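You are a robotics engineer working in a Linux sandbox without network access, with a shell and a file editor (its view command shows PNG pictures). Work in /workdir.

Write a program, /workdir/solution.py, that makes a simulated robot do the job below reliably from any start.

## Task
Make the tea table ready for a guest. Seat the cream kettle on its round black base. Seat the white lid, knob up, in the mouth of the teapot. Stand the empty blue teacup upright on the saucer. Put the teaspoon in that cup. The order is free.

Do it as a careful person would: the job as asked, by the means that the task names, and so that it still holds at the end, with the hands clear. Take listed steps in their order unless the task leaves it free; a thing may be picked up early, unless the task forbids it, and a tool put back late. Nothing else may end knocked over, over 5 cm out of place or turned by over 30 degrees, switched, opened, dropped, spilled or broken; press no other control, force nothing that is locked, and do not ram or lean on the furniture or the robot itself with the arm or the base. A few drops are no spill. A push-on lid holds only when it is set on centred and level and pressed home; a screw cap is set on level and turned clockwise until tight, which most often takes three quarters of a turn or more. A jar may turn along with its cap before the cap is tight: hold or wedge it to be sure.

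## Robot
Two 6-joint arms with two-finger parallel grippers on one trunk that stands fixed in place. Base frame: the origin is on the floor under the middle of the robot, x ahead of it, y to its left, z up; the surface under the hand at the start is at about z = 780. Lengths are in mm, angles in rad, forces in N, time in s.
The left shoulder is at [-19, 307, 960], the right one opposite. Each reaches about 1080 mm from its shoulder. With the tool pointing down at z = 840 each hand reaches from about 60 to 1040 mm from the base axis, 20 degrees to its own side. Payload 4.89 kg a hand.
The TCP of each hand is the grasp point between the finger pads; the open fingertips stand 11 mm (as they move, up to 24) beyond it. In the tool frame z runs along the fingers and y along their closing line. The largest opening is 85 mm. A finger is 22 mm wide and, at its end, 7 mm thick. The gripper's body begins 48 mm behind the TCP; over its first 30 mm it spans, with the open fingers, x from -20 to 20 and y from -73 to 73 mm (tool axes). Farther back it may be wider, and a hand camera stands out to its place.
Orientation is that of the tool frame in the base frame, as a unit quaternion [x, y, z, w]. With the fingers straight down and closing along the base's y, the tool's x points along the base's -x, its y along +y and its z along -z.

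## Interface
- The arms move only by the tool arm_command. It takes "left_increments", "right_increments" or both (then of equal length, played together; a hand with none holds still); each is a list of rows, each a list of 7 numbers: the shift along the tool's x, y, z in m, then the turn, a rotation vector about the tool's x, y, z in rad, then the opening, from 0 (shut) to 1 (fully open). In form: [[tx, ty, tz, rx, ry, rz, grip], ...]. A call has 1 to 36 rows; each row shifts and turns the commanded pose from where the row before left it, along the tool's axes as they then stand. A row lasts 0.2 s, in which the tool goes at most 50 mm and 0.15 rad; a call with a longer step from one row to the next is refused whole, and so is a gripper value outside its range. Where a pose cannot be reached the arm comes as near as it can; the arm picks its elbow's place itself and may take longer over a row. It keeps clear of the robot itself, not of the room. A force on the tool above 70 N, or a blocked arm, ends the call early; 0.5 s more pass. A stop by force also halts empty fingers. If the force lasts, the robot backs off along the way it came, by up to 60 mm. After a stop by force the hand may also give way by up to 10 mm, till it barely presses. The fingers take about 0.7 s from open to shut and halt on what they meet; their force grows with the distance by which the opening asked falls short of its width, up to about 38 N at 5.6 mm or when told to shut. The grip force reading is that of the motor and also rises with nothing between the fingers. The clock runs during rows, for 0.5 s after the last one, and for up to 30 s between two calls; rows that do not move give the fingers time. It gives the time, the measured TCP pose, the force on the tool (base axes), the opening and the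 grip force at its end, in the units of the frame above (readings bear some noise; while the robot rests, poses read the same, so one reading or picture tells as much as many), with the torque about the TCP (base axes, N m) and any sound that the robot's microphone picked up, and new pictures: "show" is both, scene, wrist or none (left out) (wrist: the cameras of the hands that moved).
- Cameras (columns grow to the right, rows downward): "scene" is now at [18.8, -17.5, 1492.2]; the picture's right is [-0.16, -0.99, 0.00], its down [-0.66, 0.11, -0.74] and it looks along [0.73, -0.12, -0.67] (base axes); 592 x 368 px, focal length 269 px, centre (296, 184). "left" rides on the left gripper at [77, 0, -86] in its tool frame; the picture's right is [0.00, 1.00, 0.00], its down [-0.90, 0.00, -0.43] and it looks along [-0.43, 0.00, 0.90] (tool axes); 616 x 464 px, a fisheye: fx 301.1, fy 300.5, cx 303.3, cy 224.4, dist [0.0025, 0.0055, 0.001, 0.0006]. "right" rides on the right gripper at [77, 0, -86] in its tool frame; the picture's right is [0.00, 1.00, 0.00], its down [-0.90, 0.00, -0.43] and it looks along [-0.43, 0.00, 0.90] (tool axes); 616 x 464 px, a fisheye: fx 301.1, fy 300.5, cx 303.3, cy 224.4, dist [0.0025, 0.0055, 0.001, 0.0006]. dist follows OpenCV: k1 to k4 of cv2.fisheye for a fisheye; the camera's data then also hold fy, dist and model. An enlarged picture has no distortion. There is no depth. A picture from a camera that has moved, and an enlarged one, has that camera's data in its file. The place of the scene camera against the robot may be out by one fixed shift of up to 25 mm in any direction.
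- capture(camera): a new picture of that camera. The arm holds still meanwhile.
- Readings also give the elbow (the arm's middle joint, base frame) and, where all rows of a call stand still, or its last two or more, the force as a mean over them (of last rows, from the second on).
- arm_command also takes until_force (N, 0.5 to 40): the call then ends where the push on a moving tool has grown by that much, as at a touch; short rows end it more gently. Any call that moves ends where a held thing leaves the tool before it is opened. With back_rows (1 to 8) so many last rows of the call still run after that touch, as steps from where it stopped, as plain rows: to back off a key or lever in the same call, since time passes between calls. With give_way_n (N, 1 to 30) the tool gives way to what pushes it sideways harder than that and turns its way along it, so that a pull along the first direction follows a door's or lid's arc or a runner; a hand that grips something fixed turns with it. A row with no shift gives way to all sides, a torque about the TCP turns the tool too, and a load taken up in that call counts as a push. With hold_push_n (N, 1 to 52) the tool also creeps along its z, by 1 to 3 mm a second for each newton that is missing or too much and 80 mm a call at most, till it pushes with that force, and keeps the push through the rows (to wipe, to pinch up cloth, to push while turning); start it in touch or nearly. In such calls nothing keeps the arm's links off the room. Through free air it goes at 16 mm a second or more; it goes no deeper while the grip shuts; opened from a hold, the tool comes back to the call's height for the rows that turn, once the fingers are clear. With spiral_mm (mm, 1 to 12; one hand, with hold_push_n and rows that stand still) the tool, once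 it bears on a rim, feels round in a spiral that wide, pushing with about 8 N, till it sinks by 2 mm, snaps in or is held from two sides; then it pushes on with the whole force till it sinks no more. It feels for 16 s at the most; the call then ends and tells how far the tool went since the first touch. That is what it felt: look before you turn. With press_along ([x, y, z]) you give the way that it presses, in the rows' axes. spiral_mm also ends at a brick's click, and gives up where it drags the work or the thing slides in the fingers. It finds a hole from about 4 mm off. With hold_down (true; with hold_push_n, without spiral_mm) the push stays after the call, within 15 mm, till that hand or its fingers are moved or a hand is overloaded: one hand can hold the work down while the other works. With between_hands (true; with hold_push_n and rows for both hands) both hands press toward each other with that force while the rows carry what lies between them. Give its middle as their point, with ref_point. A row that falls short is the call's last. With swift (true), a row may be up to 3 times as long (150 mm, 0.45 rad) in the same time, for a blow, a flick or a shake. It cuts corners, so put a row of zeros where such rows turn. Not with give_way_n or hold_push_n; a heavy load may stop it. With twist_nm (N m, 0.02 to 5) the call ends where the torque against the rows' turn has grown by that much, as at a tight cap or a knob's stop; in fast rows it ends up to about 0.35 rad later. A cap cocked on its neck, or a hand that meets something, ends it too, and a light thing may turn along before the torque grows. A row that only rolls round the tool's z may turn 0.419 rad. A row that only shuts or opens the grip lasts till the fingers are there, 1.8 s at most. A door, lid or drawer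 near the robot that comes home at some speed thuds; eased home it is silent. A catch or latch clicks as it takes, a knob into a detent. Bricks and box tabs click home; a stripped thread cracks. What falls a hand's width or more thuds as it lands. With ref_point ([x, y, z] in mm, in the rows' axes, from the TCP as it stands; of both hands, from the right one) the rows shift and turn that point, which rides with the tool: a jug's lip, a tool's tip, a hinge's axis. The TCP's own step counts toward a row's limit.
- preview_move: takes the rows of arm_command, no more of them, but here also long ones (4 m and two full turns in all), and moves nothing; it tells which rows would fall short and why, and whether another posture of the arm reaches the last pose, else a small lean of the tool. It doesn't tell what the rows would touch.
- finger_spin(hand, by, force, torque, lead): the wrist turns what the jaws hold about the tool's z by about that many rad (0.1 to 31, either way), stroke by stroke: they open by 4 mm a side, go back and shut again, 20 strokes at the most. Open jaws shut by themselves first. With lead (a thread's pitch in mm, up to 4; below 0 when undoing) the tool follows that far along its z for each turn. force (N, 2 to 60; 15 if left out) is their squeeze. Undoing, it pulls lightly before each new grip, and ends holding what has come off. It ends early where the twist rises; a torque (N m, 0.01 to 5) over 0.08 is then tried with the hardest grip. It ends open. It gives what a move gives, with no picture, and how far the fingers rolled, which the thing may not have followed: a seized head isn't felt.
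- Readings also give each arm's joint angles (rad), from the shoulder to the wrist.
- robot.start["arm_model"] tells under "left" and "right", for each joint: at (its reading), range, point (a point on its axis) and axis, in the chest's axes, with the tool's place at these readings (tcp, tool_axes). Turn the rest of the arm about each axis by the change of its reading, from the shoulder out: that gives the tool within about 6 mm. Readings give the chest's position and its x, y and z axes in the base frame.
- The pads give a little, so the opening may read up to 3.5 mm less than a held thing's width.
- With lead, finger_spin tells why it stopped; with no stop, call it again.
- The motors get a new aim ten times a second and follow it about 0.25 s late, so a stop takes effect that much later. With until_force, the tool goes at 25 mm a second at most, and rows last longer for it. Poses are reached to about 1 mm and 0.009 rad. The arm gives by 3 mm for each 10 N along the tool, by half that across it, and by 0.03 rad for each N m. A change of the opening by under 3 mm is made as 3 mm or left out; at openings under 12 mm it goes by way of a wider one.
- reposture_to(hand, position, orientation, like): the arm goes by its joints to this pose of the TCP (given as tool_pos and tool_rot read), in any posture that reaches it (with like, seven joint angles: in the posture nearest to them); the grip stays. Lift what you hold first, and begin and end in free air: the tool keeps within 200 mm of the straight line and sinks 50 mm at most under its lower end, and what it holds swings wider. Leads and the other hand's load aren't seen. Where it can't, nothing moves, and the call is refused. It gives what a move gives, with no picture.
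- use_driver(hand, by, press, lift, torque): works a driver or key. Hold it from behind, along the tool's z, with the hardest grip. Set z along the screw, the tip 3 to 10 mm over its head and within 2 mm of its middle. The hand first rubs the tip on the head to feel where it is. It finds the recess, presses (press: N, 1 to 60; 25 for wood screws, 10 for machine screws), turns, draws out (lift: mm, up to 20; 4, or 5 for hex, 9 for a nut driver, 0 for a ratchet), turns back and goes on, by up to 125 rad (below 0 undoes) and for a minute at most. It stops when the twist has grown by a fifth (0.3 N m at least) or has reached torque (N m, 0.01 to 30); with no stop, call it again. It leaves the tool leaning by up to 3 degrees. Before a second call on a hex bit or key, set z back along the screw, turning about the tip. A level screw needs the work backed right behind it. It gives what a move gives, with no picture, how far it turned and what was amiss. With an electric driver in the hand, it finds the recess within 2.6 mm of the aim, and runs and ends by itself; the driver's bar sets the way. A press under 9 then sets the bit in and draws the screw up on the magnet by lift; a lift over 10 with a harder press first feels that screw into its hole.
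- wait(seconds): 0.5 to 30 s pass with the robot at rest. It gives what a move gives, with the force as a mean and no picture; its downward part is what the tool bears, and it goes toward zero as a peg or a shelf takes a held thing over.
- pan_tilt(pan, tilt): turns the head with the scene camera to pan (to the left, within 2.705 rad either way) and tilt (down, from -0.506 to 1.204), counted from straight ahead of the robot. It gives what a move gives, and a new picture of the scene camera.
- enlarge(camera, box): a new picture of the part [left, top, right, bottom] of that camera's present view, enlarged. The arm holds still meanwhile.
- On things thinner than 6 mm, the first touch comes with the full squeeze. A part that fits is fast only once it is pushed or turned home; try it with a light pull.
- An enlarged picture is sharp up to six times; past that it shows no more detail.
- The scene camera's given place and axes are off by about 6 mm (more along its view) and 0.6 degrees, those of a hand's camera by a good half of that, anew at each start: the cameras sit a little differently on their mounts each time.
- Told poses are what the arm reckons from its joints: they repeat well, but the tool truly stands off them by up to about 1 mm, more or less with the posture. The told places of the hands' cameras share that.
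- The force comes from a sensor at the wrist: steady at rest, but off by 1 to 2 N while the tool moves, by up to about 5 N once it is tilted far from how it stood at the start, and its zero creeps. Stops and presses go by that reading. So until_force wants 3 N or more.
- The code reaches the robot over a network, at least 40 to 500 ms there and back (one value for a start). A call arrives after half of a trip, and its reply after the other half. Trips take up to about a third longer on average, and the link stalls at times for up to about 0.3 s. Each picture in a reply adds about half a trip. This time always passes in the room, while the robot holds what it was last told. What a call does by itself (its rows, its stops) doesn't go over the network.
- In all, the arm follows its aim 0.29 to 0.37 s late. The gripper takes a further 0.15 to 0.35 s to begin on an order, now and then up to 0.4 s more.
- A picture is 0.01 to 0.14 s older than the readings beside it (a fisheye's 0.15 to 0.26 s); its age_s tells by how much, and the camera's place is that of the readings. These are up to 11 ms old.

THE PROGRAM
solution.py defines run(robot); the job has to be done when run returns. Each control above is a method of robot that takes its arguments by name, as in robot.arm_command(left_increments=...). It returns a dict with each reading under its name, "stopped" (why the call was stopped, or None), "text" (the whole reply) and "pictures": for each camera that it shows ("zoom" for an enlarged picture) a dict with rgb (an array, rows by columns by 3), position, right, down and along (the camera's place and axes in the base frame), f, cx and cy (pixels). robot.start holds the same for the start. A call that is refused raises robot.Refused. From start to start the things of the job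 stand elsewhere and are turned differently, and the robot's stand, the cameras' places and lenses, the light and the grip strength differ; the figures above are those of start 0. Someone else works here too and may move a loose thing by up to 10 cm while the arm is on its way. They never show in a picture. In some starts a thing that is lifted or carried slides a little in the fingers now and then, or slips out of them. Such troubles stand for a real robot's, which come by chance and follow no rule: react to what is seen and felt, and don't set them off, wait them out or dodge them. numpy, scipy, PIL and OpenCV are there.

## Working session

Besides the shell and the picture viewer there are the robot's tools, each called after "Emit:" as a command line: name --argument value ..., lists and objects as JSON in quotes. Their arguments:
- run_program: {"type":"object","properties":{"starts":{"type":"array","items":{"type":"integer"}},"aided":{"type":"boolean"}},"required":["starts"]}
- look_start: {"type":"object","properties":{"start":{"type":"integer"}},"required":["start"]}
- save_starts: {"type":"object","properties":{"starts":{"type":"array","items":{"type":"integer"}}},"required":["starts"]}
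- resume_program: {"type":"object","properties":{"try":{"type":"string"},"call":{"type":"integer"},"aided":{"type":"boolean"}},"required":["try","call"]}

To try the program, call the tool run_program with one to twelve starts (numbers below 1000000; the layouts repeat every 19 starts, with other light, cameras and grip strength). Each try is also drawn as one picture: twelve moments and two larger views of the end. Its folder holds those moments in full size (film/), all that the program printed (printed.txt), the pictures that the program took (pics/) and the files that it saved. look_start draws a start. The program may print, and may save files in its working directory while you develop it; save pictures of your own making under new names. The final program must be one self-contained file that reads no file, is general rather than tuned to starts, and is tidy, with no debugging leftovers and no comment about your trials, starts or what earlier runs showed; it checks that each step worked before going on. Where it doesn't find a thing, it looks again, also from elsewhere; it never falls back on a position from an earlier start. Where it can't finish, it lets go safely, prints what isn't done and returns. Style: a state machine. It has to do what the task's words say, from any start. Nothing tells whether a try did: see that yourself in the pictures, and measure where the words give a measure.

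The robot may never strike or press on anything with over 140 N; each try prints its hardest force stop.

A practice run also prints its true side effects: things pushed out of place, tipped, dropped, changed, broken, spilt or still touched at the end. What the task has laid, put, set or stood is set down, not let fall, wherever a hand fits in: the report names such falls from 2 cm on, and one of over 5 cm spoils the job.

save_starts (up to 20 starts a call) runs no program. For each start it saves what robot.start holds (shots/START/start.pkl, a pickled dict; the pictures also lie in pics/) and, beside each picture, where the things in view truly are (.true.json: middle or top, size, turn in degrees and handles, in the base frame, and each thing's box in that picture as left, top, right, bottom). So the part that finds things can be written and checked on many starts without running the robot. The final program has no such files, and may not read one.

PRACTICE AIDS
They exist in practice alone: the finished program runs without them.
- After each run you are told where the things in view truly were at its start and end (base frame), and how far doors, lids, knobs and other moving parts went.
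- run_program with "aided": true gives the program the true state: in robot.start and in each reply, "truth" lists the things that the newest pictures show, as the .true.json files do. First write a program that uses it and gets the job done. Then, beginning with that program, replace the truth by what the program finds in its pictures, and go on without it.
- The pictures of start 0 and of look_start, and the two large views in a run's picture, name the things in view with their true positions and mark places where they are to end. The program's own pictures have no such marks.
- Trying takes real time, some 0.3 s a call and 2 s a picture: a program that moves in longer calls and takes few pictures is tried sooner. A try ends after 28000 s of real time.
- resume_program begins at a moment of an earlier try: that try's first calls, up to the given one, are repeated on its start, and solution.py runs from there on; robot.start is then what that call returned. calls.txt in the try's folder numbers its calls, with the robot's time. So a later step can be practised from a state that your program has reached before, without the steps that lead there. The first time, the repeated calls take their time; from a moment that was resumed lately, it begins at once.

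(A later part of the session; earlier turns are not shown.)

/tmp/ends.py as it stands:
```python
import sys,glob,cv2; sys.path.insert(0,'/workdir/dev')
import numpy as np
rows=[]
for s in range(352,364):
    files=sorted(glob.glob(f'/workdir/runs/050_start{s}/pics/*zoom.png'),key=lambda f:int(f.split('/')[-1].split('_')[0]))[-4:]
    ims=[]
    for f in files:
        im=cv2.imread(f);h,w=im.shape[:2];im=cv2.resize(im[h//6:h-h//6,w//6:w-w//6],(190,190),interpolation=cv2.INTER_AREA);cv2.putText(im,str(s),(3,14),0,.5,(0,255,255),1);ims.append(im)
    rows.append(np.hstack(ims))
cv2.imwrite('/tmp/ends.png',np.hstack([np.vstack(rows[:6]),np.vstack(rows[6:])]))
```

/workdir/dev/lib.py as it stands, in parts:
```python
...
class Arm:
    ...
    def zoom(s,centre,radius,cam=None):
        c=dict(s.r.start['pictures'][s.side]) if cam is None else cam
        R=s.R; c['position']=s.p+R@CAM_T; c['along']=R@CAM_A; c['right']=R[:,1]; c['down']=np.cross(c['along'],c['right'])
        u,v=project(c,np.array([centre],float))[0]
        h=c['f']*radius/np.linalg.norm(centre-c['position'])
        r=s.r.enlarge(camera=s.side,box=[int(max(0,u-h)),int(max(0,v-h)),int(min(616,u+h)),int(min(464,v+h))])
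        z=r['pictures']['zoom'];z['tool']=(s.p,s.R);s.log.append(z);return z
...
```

View /tmp/v1.png

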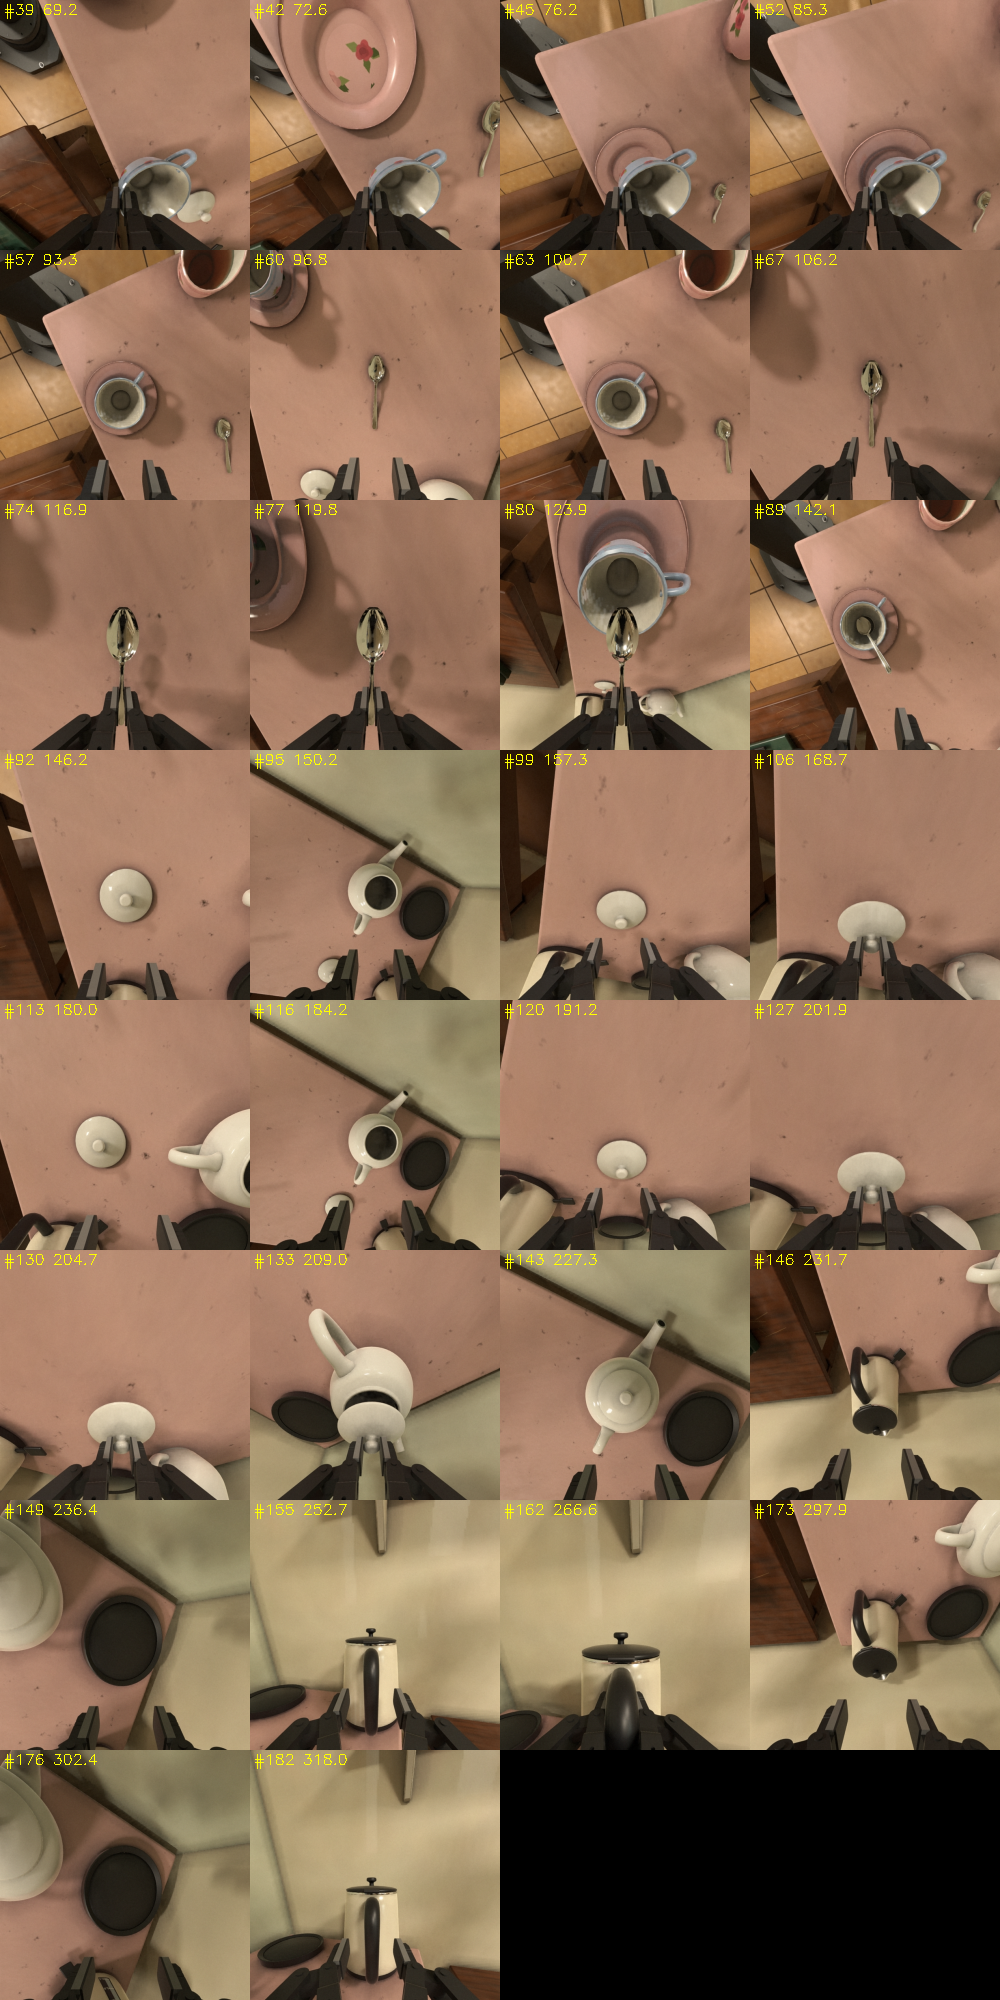

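Emit:
run_program --starts '[352,353,354,355,356,357,358,359,360,361,362,363]'

```text
start 352: the program ran to its end; ended at 321 s after 171 calls; force stops 0; side effects: none; picture: runs/050_start352/film.png
truly, at the start (base frame, mm): kettle middle [905.0, -604.0, 938.0], turned 131.0 degrees; kettle base middle [1061.0, -280.0, 851.0], turned -147.0 degrees; teapot lid middle [778.0, -422.0, 860.0], turned 110.0 degrees; teapot middle [885.0, -85.0, 899.0], turned -171.0 degrees; floral teacup middle [648.0, -360.0, 868.0], turned -44.0 degrees; floral saucer middle [529.0, -204.0, 849.0], turned 111.0 degrees; teaspoon middle [704.0, -181.0, 847.0], turned -35.0 degrees; floral teacup middle [511.0, -12.0, 868.0], turned 45.0 degrees; milk jug middle [617.0, 65.0, 890.0], turned 45.0 degrees; Q key middle [419.0, -654.0, 841.0], slid to -0.0 (shut 0.0, open 6.0); A key middle [397.0, -644.0, 833.0], slid to -0.0 (shut 0.0, open 6.0); W key middle [404.0, -669.0, 841.0], slid to -0.0 (shut 0.0, open 6.0); Z key middle [375.0, -633.0, 825.0], slid to -0.0 (shut 0.0, open 6.0); S key middle [382.0, -658.0, 833.0], slid to -0.0 (shut 0.0, open 6.0); E key middle [389.0, -684.0, 841.0], slid to -0.0 (shut 0.0, open 6.0); X key middle [360.0, -648.0, 825.0], slid to -0.0 (shut 0.0, open 6.0)
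truly, at the end (base frame, mm): kettle middle [1031.0, -271.0, 954.0], turned 165.0 degrees; kettle base middle [1061.0, -280.0, 851.0], turned -147.0 degrees; teapot lid middle [883.0, -89.0, 969.0], turned 119.0 degrees; teapot middle [885.0, -85.0, 899.0], turned -171.0 degrees; floral teacup middle [536.0, -212.0, 873.0], turned -47.0 degrees; floral saucer middle [529.0, -204.0, 849.0], turned 111.0 degrees; teaspoon middle [503.0, -180.0, 896.0], turned -45.0 degrees; floral teacup middle [916.0, -637.0, 1448.0], turned -136.0 degrees; milk jug middle [617.0, 65.0, 890.0], turned 45.0 degrees; tea tin middle [805.0, -745.0, 1471.0], turned -134.0 degrees; floral teacup middle [511.0, -12.0, 868.0], turned 45.0 degrees
truly, parts that move: Q key slides from 0 (shut) to 6 (open) mm: -0 at the start, -0 to -0 on the way, -0 at the end; A key slides from 0 (shut) to 6 (open) mm: -0 at the start, -0 to -0 on the way, -0 at the end; W key slides from 0 (shut) to 6 (open) mm: -0 at the start, -0 to -0 on the way, -0 at the end; Z key slides from 0 (shut) to 6 (open) mm: -0 at the start, -0 to -0 on the way, -0 at the end; S key slides from 0 (shut) to 6 (open) mm: -0 at the start, -0 to -0 on the way, -0 at the end; E key slides from 0 (shut) to 6 (open) mm: -0 at the start, -0 to -0 on the way, -0 at the end; X key slides from 0 (shut) to 6 (open) mm: -0 at the start, -0 to -0 on the way, -0 at the end; D key slides from 0 (shut) to 6 (open) mm: -0 at the start, -0 to -0 on the way, -0 at the end

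start 353: the program ran to its end; ended at 376 s after 212 calls; force stops 0; side effects: none; picture: runs/050_start353/film.png
truly, at the start (base frame, mm): kettle middle [983.0, -530.0, 938.0], turned 168.0 degrees; kettle base middle [1138.0, -337.0, 851.0], turned 51.0 degrees; teapot lid middle [901.0, -277.0, 860.0], turned 13.0 degrees; teapot middle [930.0, -61.0, 899.0], turned -45.0 degrees; floral teacup middle [752.0, -329.0, 868.0], turned 8.0 degrees; floral saucer middle [489.0, -47.0, 849.0], turned 67.0 degrees; teaspoon middle [820.0, -139.0, 847.0], turned 167.0 degrees; floral teacup middle [627.0, 104.0, 868.0], turned 45.0 degrees; milk jug middle [733.0, 181.0, 890.0], turned 45.0 degrees; Q key middle [419.0, -654.0, 841.0], slid to -0.0 (shut 0.0, open 6.0)
truly, at the end (base frame, mm): kettle middle [1108.0, -329.0, 954.0], turned 165.0 degrees; kettle base middle [1138.0, -337.0, 851.0], turned 51.0 degrees; teapot lid middle [934.0, -63.0, 969.0], turned 11.0 degrees; teapot middle [930.0, -61.0, 899.0], turned -45.0 degrees; floral teacup middle [499.0, -44.0, 873.0], turned 16.0 degrees; floral saucer middle [489.0, -47.0, 849.0], turned 67.0 degrees; teaspoon middle [519.0, -61.0, 896.0], turned 155.0 degrees; floral teacup middle [916.0, -637.0, 1448.0], turned -136.0 degrees; floral teacup middle [627.0, 104.0, 868.0], turned 45.0 degrees; tea tin middle [805.0, -745.0, 1471.0], turned -134.0 degrees
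truly, parts that move: Q key slides from 0 (shut) to 6 (open) mm: -0 at the start, -0 to -0 on the way, -0 at the end; kettle lid turns from 0 (shut) to 82 (open) degrees: -0 at the start, -0 to -0 on the way, -0 at the end; kettle switch turns from 0 (shut) to 14 (open) degrees: -0 at the start, -0 to -0 on the way, 0 at the end; A key slides from 0 (shut) to 6 (open) mm: -0 at the start, -0 to -0 on the way, -0 at the end
carry: the kettle has left the fingers

start 354: the program ran to its end; ended at 357 s after 188 calls; force stops 0; side effects: none; picture: runs/050_start354/film.png
truly, at the start (base frame, mm): kettle middle [904.0, -597.0, 938.0], turned 45.0 degrees; kettle base middle [1018.0, -351.0, 851.0], turned 117.0 degrees; teapot lid middle [776.0, -509.0, 860.0], turned 144.0 degrees; teapot middle [889.0, -37.0, 899.0], turned 129.0 degrees; floral teacup middle [598.0, -346.0, 868.0], turned -54.0 degrees; floral saucer middle [486.0, -202.0, 849.0], turned 122.0 degrees; teaspoon middle [834.0, -237.0, 847.0], turned -133.0 degrees; floral teacup middle [511.0, -12.0, 868.0], turned 45.0 degrees; milk jug middle [617.0, 65.0, 890.0], turned 45.0 degrees; Q key middle [419.0, -654.0, 841.0], slid to -0.0 (shut 0.0, open 6.0); kettle lid middle [884.0, -616.0, 1039.0], turned to -0.0 degrees (shut 0.0, open 82.0); W key middle [404.0, -669.0, 841.0], slid to -0.0 (shut 0.0, open 6.0); A key middle [397.0, -644.0, 833.0], slid to -0.0 (shut 0.0, open 6.0); typing card middle [420.0, -816.0, 902.0], its own corners [[457.0, -782.0, 864.0], [386.0, -853.0, 864.0], [383.0, -850.0, 939.0], [454.0, -779.0, 939.0]], 18% lying open; E key middle [389.0, -684.0, 841.0], slid to -0.0 (shut 0.0, open 6.0); S key middle [382.0, -658.0, 833.0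], slid to -0.0 (shut 0.0, open 6.0)
truly, at the end (base frame, mm): kettle middle [988.0, -343.0, 954.0], turned 165.0 degrees; kettle base middle [1018.0, -351.0, 851.0], turned 117.0 degrees; teapot lid middle [888.0, -34.0, 969.0], turned 153.0 degrees; teapot middle [889.0, -37.0, 899.0], turned 129.0 degrees; floral teacup middle [494.0, -210.0, 873.0], turned -47.0 degrees; floral saucer middle [486.0, -202.0, 849.0], turned 122.0 degrees; teaspoon middle [511.0, -179.0, 896.0], turned -135.0 degrees; floral teacup middle [916.0, -637.0, 1448.0], turned -136.0 degrees; milk jug middle [617.0, 65.0, 890.0], turned 45.0 degrees; kettle lid middle [1015.0, -351.0, 1055.0], turned to -0.0 degrees (shut 0.0, open 82.0); tea tin middle [805.0, -745.0, 1471.0], turned -134.0 degrees; floral teacup middle [511.0, -12.0, 868.0], turned 45.0 degrees
truly, parts that move: Q key slides from 0 (shut) to 6 (open) mm: -0 at the start, -0 to -0 on the way, -0 at the end; kettle lid turns from 0 (shut) to 82 (open) degrees: -0 at the start, -0 to -0 on the way, -0 at the end; W key slides from 0 (shut) to 6 (open) mm: -0 at the start, -0 to -0 on the way, -0 at the end; A key slides from 0 (shut) to 6 (open) mm: -0 at the start, -0 to -0 on the way, -0 at the end; E key slides from 0 (shut) to 6 (open) mm: -0 at the start, -0 to -0 on the way, -0 at the end; S key slides from 0 (shut) to 6 (open) mm: -0 at the start, -0 to -0 on the way, -0 at the end; Z key slides from 0 (shut) to 6 (open) mm: -0 at the start, -0 to -0 on the way, -0 at the end; R key slides from 0 (shut) to 6 (open) mm: -0 at the start, -0 to -0 on the way, -0 at the end

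start 355: the program ran to its end; ended at 338 s after 182 calls; force stops 0; side effects: none; picture: runs/050_start355/film.png
truly, at the start (base frame, mm): kettle middle [937.0, -562.0, 938.0], turned -178.0 degrees; kettle base middle [1101.0, -316.0, 851.0], turned 111.0 degrees; teapot lid middle [789.0, -417.0, 860.0], turned 119.0 degrees; teapot middle [900.0, -52.0, 899.0], turned 130.0 degrees; floral teacup middle [629.0, -351.0, 868.0], turned -63.0 degrees; floral saucer middle [519.0, -154.0, 849.0], turned -12.0 degrees; teaspoon middle [862.0, -221.0, 847.0], turned -12.0 degrees; floral teacup middle [568.0, 45.0, 868.0], turned 45.0 degrees; milk jug middle [674.0, 123.0, 890.0], turned 45.0 degrees; Q key middle [419.0, -654.0, 841.0], slid to -0.0 (shut 0.0, open 6.0); A key middle [397.0, -643.0, 833.0], slid to -0.0 (shut 0.0, open 6.0); W key middle [404.0, -669.0, 841.0], slid to -0.0 (shut 0.0, open 6.0); S key middle [383.0, -658.0, 833.0], slid to -0.0 (shut 0.0, open 6.0); Z key middle [375.0, -633.0, 825.0], slid to -0.0 (shut 0.0, open 6.0); E key middle [390.0, -684.0, 841.0], slid to -0.0 (shut 0.0, open 6.0); X key middle [361.0, -648.0, 825.0], slid to -0.0 (shut 0.0, open 6.0)
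truly, at the end (base frame, mm): kettle middle [1069.0, -316.0, 954.0], turned -180.0 degrees; kettle base middle [1101.0, -316.0, 851.0], turned 111.0 degrees; teapot lid middle [899.0, -49.0, 969.0], turned 128.0 degrees; teapot middle [899.0, -52.0, 899.0], turned 130.0 degrees; floral teacup middle [524.0, -164.0, 873.0], turned -61.0 degrees; floral saucer middle [519.0, -154.0, 849.0], turned -12.0 degrees; teaspoon middle [486.0, -144.0, 896.0], turned -16.0 degrees; floral teacup middle [916.0, -637.0, 1448.0], turned -136.0 degrees; floral teacup middle [568.0, 45.0, 868.0], turned 45.0 degrees; tea tin middle [805.0, -745.0, 1471.0], turned -134.0 degrees; milk jug middle [674.0, 123.0, 890.0], turned 45.0 degrees
truly, parts that move: Q key slides from 0 (shut) to 6 (open) mm: -0 at the start, -0 to -0 on the way, -0 at the end; A key slides from 0 (shut) to 6 (open) mm: -0 at the start, -0 to -0 on the way, -0 at the end; W key slides from 0 (shut) to 6 (open) mm: -0 at the start, -0 to -0 on the way, -0 at the end; S key slides from 0 (shut) to 6 (open) mm: -0 at the start, -0 to -0 on the way, -0 at the end; Z key slides from 0 (shut) to 6 (open) mm: -0 at the start, -0 to -0 on the way, -0 at the end; E key slides from 0 (shut) to 6 (open) mm: -0 at the start, -0 to -0 on the way, -0 at the end; X key slides from 0 (shut) to 6 (open) mm: -0 at the start, -0 to -0 on the way, -0 at the end; D key slides from 0 (shut) to 6 (open) mm: -0 at the start, -0 to -0 on the way, -0 at the end

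start 356: the program ran to its end; ended at 397 s after 207 calls; force stops 0; side effects: none; picture: runs/050_start356/film.png
truly, at the start (base frame, mm): kettle middle [908.0, -547.0, 938.0], turned -37.0 degrees; kettle base middle [1123.0, -328.0, 851.0], turned -27.0 degrees; teapot lid middle [846.0, -312.0, 860.0], turned 99.0 degrees; teapot middle [907.0, -84.0, 899.0], turned -45.0 degrees; floral teacup middle [652.0, -262.0, 868.0], turned -46.0 degrees; floral saucer middle [513.0, -66.0, 849.0], turned -110.0 degrees; teaspoon middle [722.0, 21.0, 847.0], turned 21.0 degrees; floral teacup middle [604.0, 80.0, 868.0], turned 45.0 degrees; milk jug middle [709.0, 158.0, 890.0], turned 45.0 degrees; kettle lid middle [886.0, -530.0, 1039.0], turned to -0.0 degrees (shut 0.0, open 82.0); Q key middle [419.0, -654.0, 841.0], slid to -0.0 (shut 0.0, open 6.0); A key middle [397.0, -643.0, 833.0], slid to -0.0 (shut 0.0, open 6.0); W key middle [404.0, -669.0, 841.0], slid to -0.0 (shut 0.0, open 6.0); Z key middle [375.0, -633.0, 825.0], slid to -0.0 (shut 0.0, open 6.0); S key middle [383.0, -658.0, 833.0], slid to -0.0 (shut 0.0, open 6.0); E key middle [390.0, -684.0, 841.0], slid to -0.0 (shut 0.0, open 6.0)
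truly, at the end (base frame, mm): kettle middle [1091.0, -319.0, 954.0], turned 165.0 degrees; kettle base middle [1123.0, -328.0, 851.0], turned -27.0 degrees; teapot lid middle [909.0, -87.0, 969.0], turned 100.0 degrees; teapot middle [907.0, -84.0, 899.0], turned -45.0 degrees; floral teacup middle [520.0, -74.0, 873.0], turned -46.0 degrees; floral saucer middle [513.0, -66.0, 849.0], turned -110.0 degrees; teaspoon middle [494.0, -95.0, 896.0], turned 59.0 degrees; yellow floral tea towel middle [383.0, 495.0, 1441.0], its own corners [[303.0, 527.0, 1331.0], [425.0, 439.0, 1323.0], [442.0, 448.0, 1336.0], [343.0, 542.0, 1327.0]], 18% lying open; floral teacup middle [916.0, -637.0, 1448.0], turned -136.0 degrees; floral teacup middle [604.0, 80.0, 868.0], turned 45.0 degrees; tea tin middle [805.0, -745.0, 1471.0], turned -134.0 degrees
truly, parts that move: kettle lid turns from 0 (shut) to 82 (open) degrees: -0 at the start, -0 to -0 on the way, -0 at the end; Q key slides from 0 (shut) to 6 (open) mm: -0 at the start, -0 to -0 on the way, -0 at the end; A key slides from 0 (shut) to 6 (open) mm: -0 at the start, -0 to -0 on the way, -0 at the end; W key slides from 0 (shut) to 6 (open) mm: -0 at the start, -0 to -0 on the way, -0 at the end; Z key slides from 0 (shut) to 6 (open) mm: -0 at the start, -0 to -0 on the way, -0 at the end; S key slides from 0 (shut) to 6 (open) mm: -0 at the start, -0 to -0 on the way, -0 at the end; E key slides from 0 (shut) to 6 (open) mm: -0 at the start, -0 to -0 on the way, -0 at the end; X key slides from 0 (shut) to 6 (open) mm: -0 at the start, -0 to -0 on the way, -0 at the end

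start 357: the program ran to its end; ended at 432 s after 232 calls; force stops 0; side effects: none; picture: runs/050_start357/film.png
truly, at the start (base frame, mm): kettle middle [905.0, -558.0, 938.0], turned -70.0 degrees; kettle base middle [1090.0, -280.0, 851.0], turned -48.0 degrees; teapot lid middle [780.0, -394.0, 860.0], turned -144.0 degrees; teapot middle [917.0, -39.0, 899.0], turned -41.0 degrees; floral teacup middle [678.0, -317.0, 868.0], turned 57.0 degrees; floral saucer middle [419.0, -85.0, 849.0], turned -108.0 degrees; teaspoon middle [643.0, -194.0, 847.0], turned -142.0 degrees; floral teacup middle [599.0, 75.0, 868.0], turned 45.0 degrees; kettle lid middle [896.0, -531.0, 1039.0], turned to -0.0 degrees (shut 0.0, open 82.0); milk jug middle [705.0, 153.0, 890.0], turned 45.0 degrees; Q key middle [419.0, -654.0, 841.0], slid to -0.0 (shut 0.0, open 6.0); W key middle [404.0, -669.0, 841.0], slid to -0.0 (shut 0.0, open 6.0); A key middle [397.0, -644.0, 833.0], slid to -0.0 (shut 0.0, open 6.0); kettle switch middle [822.0, -613.0, 862.0], turned to -0.0 degrees (shut 0.0, open 14.0); E key middle [389.0, -684.0, 841.0], slid to -0.0 (shut 0.0, open 6.0); S key middle [382.0, -658.0, 833.0], slid to -0.0 (shut 0.0, open 6.0)
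truly, at the end (base frame, mm): kettle middle [1059.0, -271.0, 954.0], turned 165.0 degrees; kettle base middle [1090.0, -280.0, 851.0], turned -48.0 degrees; teapot lid middle [920.0, -41.0, 969.0], turned -141.0 degrees; teapot middle [917.0, -39.0, 899.0], turned -41.0 degrees; floral teacup middle [424.0, -75.0, 873.0], turned 60.0 degrees; floral saucer middle [419.0, -85.0, 849.0], turned -108.0 degrees; teaspoon middle [450.0, -77.0, 897.0], turned -164.0 degrees; floral teacup middle [916.0, -637.0, 1448.0], turned -136.0 degrees; floral teacup middle [599.0, 75.0, 868.0], turned 45.0 degrees; tea tin middle [805.0, -745.0, 1471.0], turned -134.0 degrees; milk jug middle [705.0, 153.0, 890.0], turned 45.0 degrees
truly, parts that move: kettle lid turns from 0 (shut) to 82 (open) degrees: -0 at the start, -0 to -0 on the way, -0 at the end; Q key slides from 0 (shut) to 6 (open) mm: -0 at the start, -0 to -0 on the way, -0 at the end; W key slides from 0 (shut) to 6 (open) mm: -0 at the start, -0 to -0 on the way, -0 at the end; A key slides from 0 (shut) to 6 (open) mm: -0 at the start, -0 to -0 on the way, -0 at the end; kettle switch turns from 0 (shut) to 14 (open) degrees: -0 at the start, -0 to -0 on the way, 0 at the end; E key slides from 0 (shut) to 6 (open) mm: -0 at the start, -0 to -0 on the way, -0 at the end; S key slides from 0 (shut) to 6 (open) mm: -0 at the start, -0 to -0 on the way, -0 at the end; Z key slides from 0 (shut) to 6 (open) mm: -0 at the start, -0 to -0 on the way, -0 at the end
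grasp: the fingers missed the spoon
carry: the kettle is not seen in the fingers

start 358: the program ran to its end; ended at 478 s after 235 calls; force stops 0; side effects: none; picture: runs/050_start358/film.png
truly, at the start (base frame, mm): kettle middle [861.0, -500.0, 938.0], turned -35.0 degrees; kettle base middle [1115.0, -274.0, 851.0], turned 110.0 degrees; teapot lid middle [800.0, -233.0, 860.0], turned -22.0 degrees; teapot middle [806.0, -6.0, 899.0], turned -54.0 degrees; floral teacup middle [595.0, -298.0, 868.0], turned 94.0 degrees; floral saucer middle [602.0, -74.0, 849.0], turned 136.0 degrees; teaspoon middle [701.0, -178.0, 847.0], turned 45.0 degrees; floral teacup middle [526.0, 56.0, 868.0], turned 45.0 degrees; milk jug middle [632.0, 134.0, 890.0], turned 45.0 degrees; kettle lid middle [838.0, -483.0, 1039.0], turned to -0.0 degrees (shut 0.0, open 82.0); Q key middle [419.0, -654.0, 841.0], slid to -0.0 (shut 0.0, open 6.0); A key middle [397.0, -644.0, 833.0], slid to -0.0 (shut 0.0, open 6.0); Z key middle [375.0, -633.0, 825.0], slid to -0.0 (shut 0.0, open 6.0); W key middle [404.0, -669.0, 841.0], slid to -0.0 (shut 0.0, open 6.0); S key middle [382.0, -658.0, 833.0], slid to -0.0 (shut 0.0, open 6.0); X key middle [360.0, -648.0, 825.0], slid to -0.0 (shut 0.0, open 6.0)
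truly, at the end (base frame, mm): kettle middle [1084.0, -266.0, 954.0], turned 164.0 degrees; kettle base middle [1115.0, -274.0, 851.0], turned 110.0 degrees; teapot lid middle [809.0, -10.0, 969.0], turned -38.0 degrees; teapot middle [806.0, -6.0, 899.0], turned -54.0 degrees; floral teacup middle [598.0, -65.0, 873.0], turned 108.0 degrees; floral saucer middle [602.0, -74.0, 849.0], turned 136.0 degrees; teaspoon middle [579.0, -101.0, 896.0], turned 49.0 degrees; floral teacup middle [916.0, -637.0, 1448.0], turned -136.0 degrees; floral teacup middle [526.0, 56.0, 868.0], turned 45.0 degrees; milk jug middle [632.0, 134.0, 890.0], turned 45.0 degrees; tea tin middle [805.0, -745.0, 1471.0], turned -134.0 degrees
truly, parts that move: kettle lid turns from 0 (shut) to 82 (open) degrees: -0 at the start, -0 to -0 on the way, -0 at the end; Q key slides from 0 (shut) to 6 (open) mm: -0 at the start, -0 to -0 on the way, -0 at the end; A key slides from 0 (shut) to 6 (open) mm: -0 at the start, -0 to -0 on the way, -0 at the end; Z key slides from 0 (shut) to 6 (open) mm: -0 at the start, -0 to -0 on the way, -0 at the end; W key slides from 0 (shut) to 6 (open) mm: -0 at the start, -0 to -0 on the way, -0 at the end; S key slides from 0 (shut) to 6 (open) mm: -0 at the start, -0 to -0 on the way, -0 at the end; X key slides from 0 (shut) to 6 (open) mm: -0 at the start, -0 to -0 on the way, -0 at the end; E key slides from 0 (shut) to 6 (open) mm: -0 at the start, -0 to -0 on the way, -0 at the end
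carry: a move was cut short (stopped in row 5 (right hand): the held thing left the tool; the commanded pose is now the measured one)
lift_over: a move was cut short (stopped in row 7 (right hand): the held thing left the tool; the commanded pose is now the measured one)

start 359: the program ran to its end; ended at 360 s after 189 calls; force stops 0; side effects: none; picture: runs/050_start359/film.png
truly, at the start (base frame, mm): kettle middle [972.0, -550.0, 938.0], turned 43.0 degrees; kettle base middle [1117.0, -294.0, 851.0], turned -127.0 degrees; teapot lid middle [906.0, -243.0, 860.0], turned -12.0 degrees; teapot middle [961.0, -83.0, 899.0], turned 135.0 degrees; floral teacup middle [650.0, -339.0, 868.0], turned -149.0 degrees; floral saucer middle [548.0, -203.0, 849.0], turned -56.0 degrees; teaspoon middle [672.0, -39.0, 847.0], turned 127.0 degrees; floral teacup middle [603.0, 80.0, 868.0], turned 45.0 degrees; Q key middle [419.0, -654.0, 841.0], slid to -0.0 (shut 0.0, open 6.0); W key middle [404.0, -669.0, 841.0], slid to -0.0 (shut 0.0, open 6.0); A key middle [397.0, -644.0, 833.0], slid to -0.0 (shut 0.0, open 6.0); E key middle [389.0, -684.0, 841.0], slid to -0.0 (shut 0.0, open 6.0); S key middle [382.0, -658.0, 833.0], slid to -0.0 (shut 0.0, open 6.0); Z key middle [375.0, -633.0, 825.0], slid to -0.0 (shut 0.0, open 6.0); milk jug middle [709.0, 157.0, 890.0], turned 45.0 degrees; R key middle [375.0, -699.0, 841.0], slid to -0.0 (shut 0.0, open 6.0)
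truly, at the end (base frame, mm): kettle middle [1086.0, -287.0, 954.0], turned 165.0 degrees; kettle base middle [1117.0, -294.0, 851.0], turned -127.0 degrees; teapot lid middle [958.0, -80.0, 969.0], turned -12.0 degrees; teapot middle [961.0, -83.0, 899.0], turned 135.0 degrees; floral teacup middle [537.0, -209.0, 873.0], turned -150.0 degrees; floral saucer middle [548.0, -203.0, 849.0], turned -56.0 degrees; teaspoon middle [573.0, -225.0, 896.0], turned 139.0 degrees; floral teacup middle [916.0, -637.0, 1448.0], turned -136.0 degrees; floral teacup middle [603.0, 80.0, 868.0], turned 45.0 degrees; tea tin middle [805.0, -745.0, 1471.0], turned -134.0 degrees
truly, parts that move: Q key slides from 0 (shut) to 6 (open) mm: -0 at the start, -0 to -0 on the way, -0 at the end; W key slides from 0 (shut) to 6 (open) mm: -0 at the start, -0 to -0 on the way, -0 at the end; A key slides from 0 (shut) to 6 (open) mm: -0 at the start, -0 to -0 on the way, -0 at the end; E key slides from 0 (shut) to 6 (open) mm: -0 at the start, -0 to -0 on the way, -0 at the end; S key slides from 0 (shut) to 6 (open) mm: -0 at the start, -0 to -0 on the way, -0 at the end; Z key slides from 0 (shut) to 6 (open) mm: -0 at the start, -0 to -0 on the way, -0 at the end; R key slides from 0 (shut) to 6 (open) mm: -0 at the start, -0 to -0 on the way, -0 at the end; D key slides from 0 (shut) to 6 (open) mm: -0 at the start, -0 to -0 on the way, -0 at the end

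start 360: the program ran to its end; ended at 476 s after 225 calls; force stops 0; side effects: none; picture: runs/050_start360/film.png
truly, at the start (base frame, mm): kettle middle [889.0, -574.0, 938.0], turned 156.0 degrees; kettle base middle [1044.0, -338.0, 851.0], turned -166.0 degrees; teapot lid middle [839.0, -218.0, 860.0], turned 64.0 degrees; teapot middle [885.0, -8.0, 899.0], turned 137.0 degrees; floral teacup middle [796.0, -386.0, 868.0], turned 136.0 degrees; floral saucer middle [503.0, -83.0, 849.0], turned 57.0 degrees; teaspoon middle [771.0, -163.0, 847.0], turned 45.0 degrees; floral teacup middle [595.0, 72.0, 868.0], turned 45.0 degrees; milk jug middle [701.0, 149.0, 890.0], turned 45.0 degrees; Q key middle [419.0, -654.0, 841.0], slid to -0.0 (shut 0.0, open 6.0); A key middle [397.0, -643.0, 833.0], slid to -0.0 (shut 0.0, open 6.0); W key middle [404.0, -669.0, 841.0], slid to -0.0 (shut 0.0, open 6.0); Z key middle [375.0, -633.0, 825.0], slid to -0.0 (shut 0.0, open 6.0); S key middle [383.0, -658.0, 833.0], slid to -0.0 (shut 0.0, open 6.0); E key middle [390.0, -684.0, 841.0], slid to -0.0 (shut 0.0, open 6.0); X key middle [361.0, -648.0, 825.0], slid to -0.0 (shut 0.0, open 6.0)
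truly, at the end (base frame, mm): kettle middle [1016.0, -321.0, 954.0], turned 150.0 degrees; kettle base middle [1044.0, -338.0, 851.0], turned -166.0 degrees; teapot lid middle [883.0, -6.0, 969.0], turned 64.0 degrees; teapot middle [885.0, -8.0, 899.0], turned 137.0 degrees; floral teacup middle [495.0, -76.0, 873.0], turned 134.0 degrees; floral saucer middle [503.0, -83.0, 849.0], turned 57.0 degrees; teaspoon middle [487.0, -114.0, 896.0], turned 62.0 degrees; floral teacup middle [916.0, -637.0, 1448.0], turned -136.0 degrees; floral teacup middle [595.0, 72.0, 868.0], turned 45.0 degrees; tea tin middle [805.0, -745.0, 1471.0], turned -134.0 degrees; milk jug middle [701.0, 149.0, 890.0], turned 45.0 degrees
truly, parts that move: Q key slides from 0 (shut) to 6 (open) mm: -0 at the start, -0 to -0 on the way, -0 at the end; A key slides from 0 (shut) to 6 (open) mm: -0 at the start, -0 to -0 on the way, -0 at the end; W key slides from 0 (shut) to 6 (open) mm: -0 at the start, -0 to -0 on the way, -0 at the end; Z key slides from 0 (shut) to 6 (open) mm: -0 at the start, -0 to -0 on the way, -0 at the end; S key slides from 0 (shut) to 6 (open) mm: -0 at the start, -0 to -0 on the way, -0 at the end; E key slides from 0 (shut) to 6 (open) mm: -0 at the start, -0 to -0 on the way, -0 at the end; X key slides from 0 (shut) to 6 (open) mm: -0 at the start, -0 to -0 on the way, -0 at the end; kettle lid turns from 0 (shut) to 82 (open) degrees: -0 at the start, -0 to -0 on the way, -0 at the end
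carry: the cup has slid in the fingers
carry: the kettle is not seen in the fingers

start 361: the program ran to its end; ended at 357 s after 199 calls; force stops 0; side effects: none; picture: runs/050_start361/film.png
truly, at the start (base frame, mm): kettle middle [961.0, -580.0, 938.0], turned 59.0 degrees; kettle base middle [1123.0, -340.0, 851.0], turned -91.0 degrees; teapot lid middle [724.0, -190.0, 860.0], turned 145.0 degrees; teapot middle [899.0, -72.0, 899.0], turned 112.0 degrees; floral teacup middle [767.0, -470.0, 868.0], turned -118.0 degrees; floral saucer middle [433.0, -113.0, 849.0], turned -110.0 degrees; teaspoon middle [644.0, -374.0, 847.0], turned 79.0 degrees; floral teacup middle [572.0, 49.0, 868.0], turned 45.0 degrees; milk jug middle [678.0, 126.0, 890.0], turned 45.0 degrees
truly, at the end (base frame, mm): kettle middle [1090.0, -332.0, 954.0], turned 165.0 degrees; kettle base middle [1123.0, -340.0, 851.0], turned -91.0 degrees; teapot lid middle [894.0, -68.0, 969.0], turned 154.0 degrees; teapot middle [899.0, -72.0, 899.0], turned 112.0 degrees; floral teacup middle [429.0, -125.0, 873.0], turned -107.0 degrees; floral saucer middle [433.0, -113.0, 849.0], turned -110.0 degrees; teaspoon middle [450.0, -143.0, 897.0], turned 115.0 degrees; floral teacup middle [916.0, -637.0, 1448.0], turned -136.0 degrees; floral teacup middle [572.0, 49.0, 868.0], turned 45.0 degrees; tea tin middle [805.0, -745.0, 1471.0], turned -134.0 degrees; milk jug middle [678.0, 126.0, 890.0], turned 45.0 degrees
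truly, parts that move: kettle lid turns from 0 (shut) to 82 (open) degrees: -0 at the start, -0 to -0 on the way, -0 at the end; kettle switch turns from 0 (shut) to 14 (open) degrees: -0 at the start, -0 to -0 on the way, 0 at the end; Q key slides from 0 (shut) to 6 (open) mm: -0 at the start, -0 to -0 on the way, -0 at the end; A key slides from 0 (shut) to 6 (open) mm: -0 at the start, -0 to -0 on the way, -0 at the end; W key slides from 0 (shut) to 6 (open) mm: -0 at the start, -0 to -0 on the way, -0 at the end; Z key slides from 0 (shut) to 6 (open) mm: -0 at the start, -0 to -0 on the way, -0 at the end; S key slides from 0 (shut) to 6 (open) mm: -0 at the start, -0 to -0 on the way, -0 at the end; X key slides from 0 (shut) to 6 (open) mm: -0 at the start, -0 to -0 on the way, -0 at the end

start 362: the program ran to its end; ended at 435 s after 224 calls; force stops 0; side effects: none; picture: runs/050_start362/film.png
truly, at the start (base frame, mm): kettle middle [935.0, -606.0, 938.0], turned -115.0 degrees; kettle base middle [1021.0, -284.0, 851.0], turned -164.0 degrees; teapot lid middle [802.0, -395.0, 860.0], turned 116.0 degrees; teapot middle [780.0, 26.0, 899.0], turned -60.0 degrees; floral teacup middle [663.0, -334.0, 868.0], turned -46.0 degrees; floral saucer middle [467.0, -166.0, 849.0], turned 104.0 degrees; teaspoon middle [723.0, -207.0, 847.0], turned 131.0 degrees; floral teacup middle [510.0, 73.0, 868.0], turned 45.0 degrees; milk jug middle [615.0, 150.0, 890.0], turned 45.0 degrees; Q key middle [419.0, -654.0, 841.0], slid to -0.0 (shut 0.0, open 6.0); A key middle [397.0, -644.0, 833.0], slid to -0.0 (shut 0.0, open 6.0); W key middle [404.0, -669.0, 841.0], slid to -0.0 (shut 0.0, open 6.0); Z key middle [375.0,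 -633.0, 825.0], slid to -0.0 (shut 0.0, open 6.0); S key middle [382.0, -658.0, 833.0], slid to -0.0 (shut 0.0, open 6.0); E key middle [389.0, -684.0, 841.0], slid to -0.0 (shut 0.0, open 6.0); X key middle [360.0, -648.0, 825.0], slid to -0.0 (shut 0.0, open 6.0)
truly, at the end (base frame, mm): kettle middle [989.0, -284.0, 954.0], turned 180.0 degrees; kettle base middle [1021.0, -284.0, 851.0], turned -164.0 degrees; teapot lid middle [783.0, 23.0, 969.0], turned 118.0 degrees; teapot middle [780.0, 26.0, 899.0], turned -60.0 degrees; floral teacup middle [475.0, -174.0, 873.0], turned -47.0 degrees; floral saucer middle [467.0, -166.0, 849.0], turned 104.0 degrees; teaspoon middle [500.0, -167.0, 896.0], turned 177.0 degrees; floral teacup middle [510.0, 73.0, 868.0], turned 45.0 degrees; floral teacup middle [916.0, -637.0, 1448.0], turned -136.0 degrees; milk jug middle [615.0, 150.0, 890.0], turned 45.0 degrees; tea tin middle [805.0, -745.0, 1471.0], turned -134.0 degrees; kettle lid middle [1017.0, -285.0, 1055.0], turned to -0.0 degrees (shut 0.0, open 82.0)
truly, parts that move: Q key slides from 0 (shut) to 6 (open) mm: -0 at the start, -0 to -0 on the way, -0 at the end; A key slides from 0 (shut) to 6 (open) mm: -0 at the start, -0 to -0 on the way, -0 at the end; W key slides from 0 (shut) to 6 (open) mm: -0 at the start, -0 to -0 on the way, -0 at the end; Z key slides from 0 (shut) to 6 (open) mm: -0 at the start, -0 to -0 on the way, -0 at the end; S key slides from 0 (shut) to 6 (open) mm: -0 at the start, -0 to -0 on the way, -0 at the end; E key slides from 0 (shut) to 6 (open) mm: -0 at the start, -0 to -0 on the way, -0 at the end; X key slides from 0 (shut) to 6 (open) mm: -0 at the start, -0 to -0 on the way, -0 at the end; kettle lid turns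 from 0 (shut) to 82 (open) degrees: -0 at the start, -0 to -0 on the way, -0 at the end
carry: a move was cut short (stopped in row 6 (right hand): the held thing left the tool; the commanded pose is now the measured one)
grasp: the fingers missed the lid

start 363: the program ran to its end; ended at 355 s after 188 calls; force stops 0; side effects: none; picture: runs/050_start363/film.png
truly, at the start (base frame, mm): kettle middle [913.0, -587.0, 938.0], turned 45.0 degrees; kettle base middle [1085.0, -294.0, 851.0], turned 27.0 degrees; teapot lid middle [853.0, -427.0, 860.0], turned -159.0 degrees; teapot middle [927.0, -116.0, 899.0], turned -144.0 degrees; floral teacup middle [667.0, -358.0, 868.0], turned -136.0 degrees; floral saucer middle [547.0, -185.0, 849.0], turned 49.0 degrees; teaspoon middle [735.0, -284.0, 847.0], turned 146.0 degrees; floral teacup middle [520.0, -3.0, 868.0], turned 45.0 degrees; milk jug middle [626.0, 74.0, 890.0], turned 45.0 degrees; kettle lid middle [893.0, -607.0, 1039.0], turned to -0.0 degrees (shut 0.0, open 82.0); Q key middle [419.0, -654.0, 841.0], slid to -0.0 (shut 0.0, open 6.0); W key middle [404.0, -669.0, 841.0], slid to -0.0 (shut 0.0, open 6.0); A key middle [397.0, -644.0, 833.0], slid to -0.0 (shut 0.0, open 6.0); E key middle [389.0, -684.0, 841.0], slid to -0.0 (shut 0.0, open 6.0); S key middle [382.0, -658.0, 833.0], slid to -0.0 (shut 0.0, open 6.0); Z key middle [375.0, -633.0, 825.0], slid to -0.0 (shut 0.0, open 6.0)
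truly, at the end (base frame, mm): kettle middle [1054.0, -302.0, 954.0], turned -165.0 degrees; kettle base middle [1085.0, -294.0, 851.0], turned 27.0 degrees; teapot lid middle [924.0, -119.0, 969.0], turned -153.0 degrees; teapot middle [927.0, -116.0, 899.0], turned -144.0 degrees; floral teacup middle [538.0, -192.0, 873.0], turned -136.0 degrees; floral saucer middle [547.0, -185.0, 849.0], turned 49.0 degrees; teaspoon middle [576.0, -201.0, 896.0], turned 151.0 degrees; floral teacup middle [916.0, -637.0, 1448.0], turned -136.0 degrees; milk jug middle [626.0, 74.0, 890.0], turned 45.0 degrees; tea tin middle [805.0, -745.0, 1471.0], turned -134.0 degrees; floral teacup middle [520.0, -3.0, 868.0], turned 45.0 degrees
truly, parts that move: kettle lid turns from 0 (shut) to 82 (open) degrees: -0 at the start, -0 to -0 on the way, -0 at the end; Q key slides from 0 (shut) to 6 (open) mm: -0 at the start, -0 to -0 on the way, -0 at the end; W key slides from 0 (shut) to 6 (open) mm: -0 at the start, -0 to -0 on the way, -0 at the end; A key slides from 0 (shut) to 6 (open) mm: -0 at the start, -0 to -0 on the way, -0 at the end; E key slides from 0 (shut) to 6 (open) mm: -0 at the start, -0 to -0 on the way, -0 at the end; S key slides from 0 (shut) to 6 (open) mm: -0 at the start, -0 to -0 on the way, -0 at the end; Z key slides from 0 (shut) to 6 (open) mm: -0 at the start, -0 to -0 on the way, -0 at the end; kettle switch turns from 0 (shut) to 14 (open) degrees: -0 at the start, -0 to -0 on the way, 0 at the end
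```

```bash
cd /workdir && cmp solution.py dev/solution_049.py && echo same; sed -i 's/range(340,352)/range(352,364)/; s/049_start/050_start/' /tmp/ends.py && python /tmp/ends.py; cat > /tmp/two.py <<'E'
import glob,cv2,numpy as np
out=[]
for s in (358,362):
    d=f'/workdir/runs/050_start{s}'
    calls=[l.split() for l in open(d+'/calls.txt') if 'enlarge' in l]
    files=sorted(glob.glob(d+'/pics/*zoom.png'),key=lambda f:int(f.split('/')[-1].split('_')[0]));ims=[]
    for c,f in list(zip(calls,files))[9:41]:
        im=cv2.resize(cv2.imread(f),(180,180),interpolation=cv2.INTER_AREA);cv2.putText(im,f'{s} #{c[0]}',(3,14),0,.5,(0,255,255),1);ims.append(im)
    out+=[np.hstack(ims[i:i+8]) for i in range(0,32,8)]
cv2.imwrite('/tmp/two.png',np.vstack(out))
E
python /tmp/two.py; grep -H . runs/049_start*/printed.txt runs/050_start*/printed.txt | sed 's/runs\///; s/\/printed.txt//' | cut -c1-120
```

```text
same
049_start340:lift_over: a move was cut short (stopped in row 5 (right hand): the held thing left the tool; the commanded
049_start349:carry: a move was cut short (stopped in row 6 (left hand): the held thing left the tool; the commanded pose
049_start349:carry: the kettle has left the fingers
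049_start349:carry: the kettle has slid in the fingers
049_start351:grasp: the fingers missed the lid
050_start353:carry: the kettle has left the fingers
050_start357:grasp: the fingers missed the spoon
050_start357:carry: the kettle is not seen in the fingers
050_start358:carry: a move was cut short (stopped in row 5 (right hand): the held thing left the tool; the commanded pos
050_start358:lift_over: a move was cut short (stopped in row 7 (right hand): the held thing left the tool; the commanded
050_start360:carry: the cup has slid in the fingers
050_start360:carry: the kettle is not seen in the fingers
050_start362:carry: a move was cut short (stopped in row 6 (right hand): the held thing left the tool; the commanded pos
050_start362:grasp: the fingers missed the lid
```

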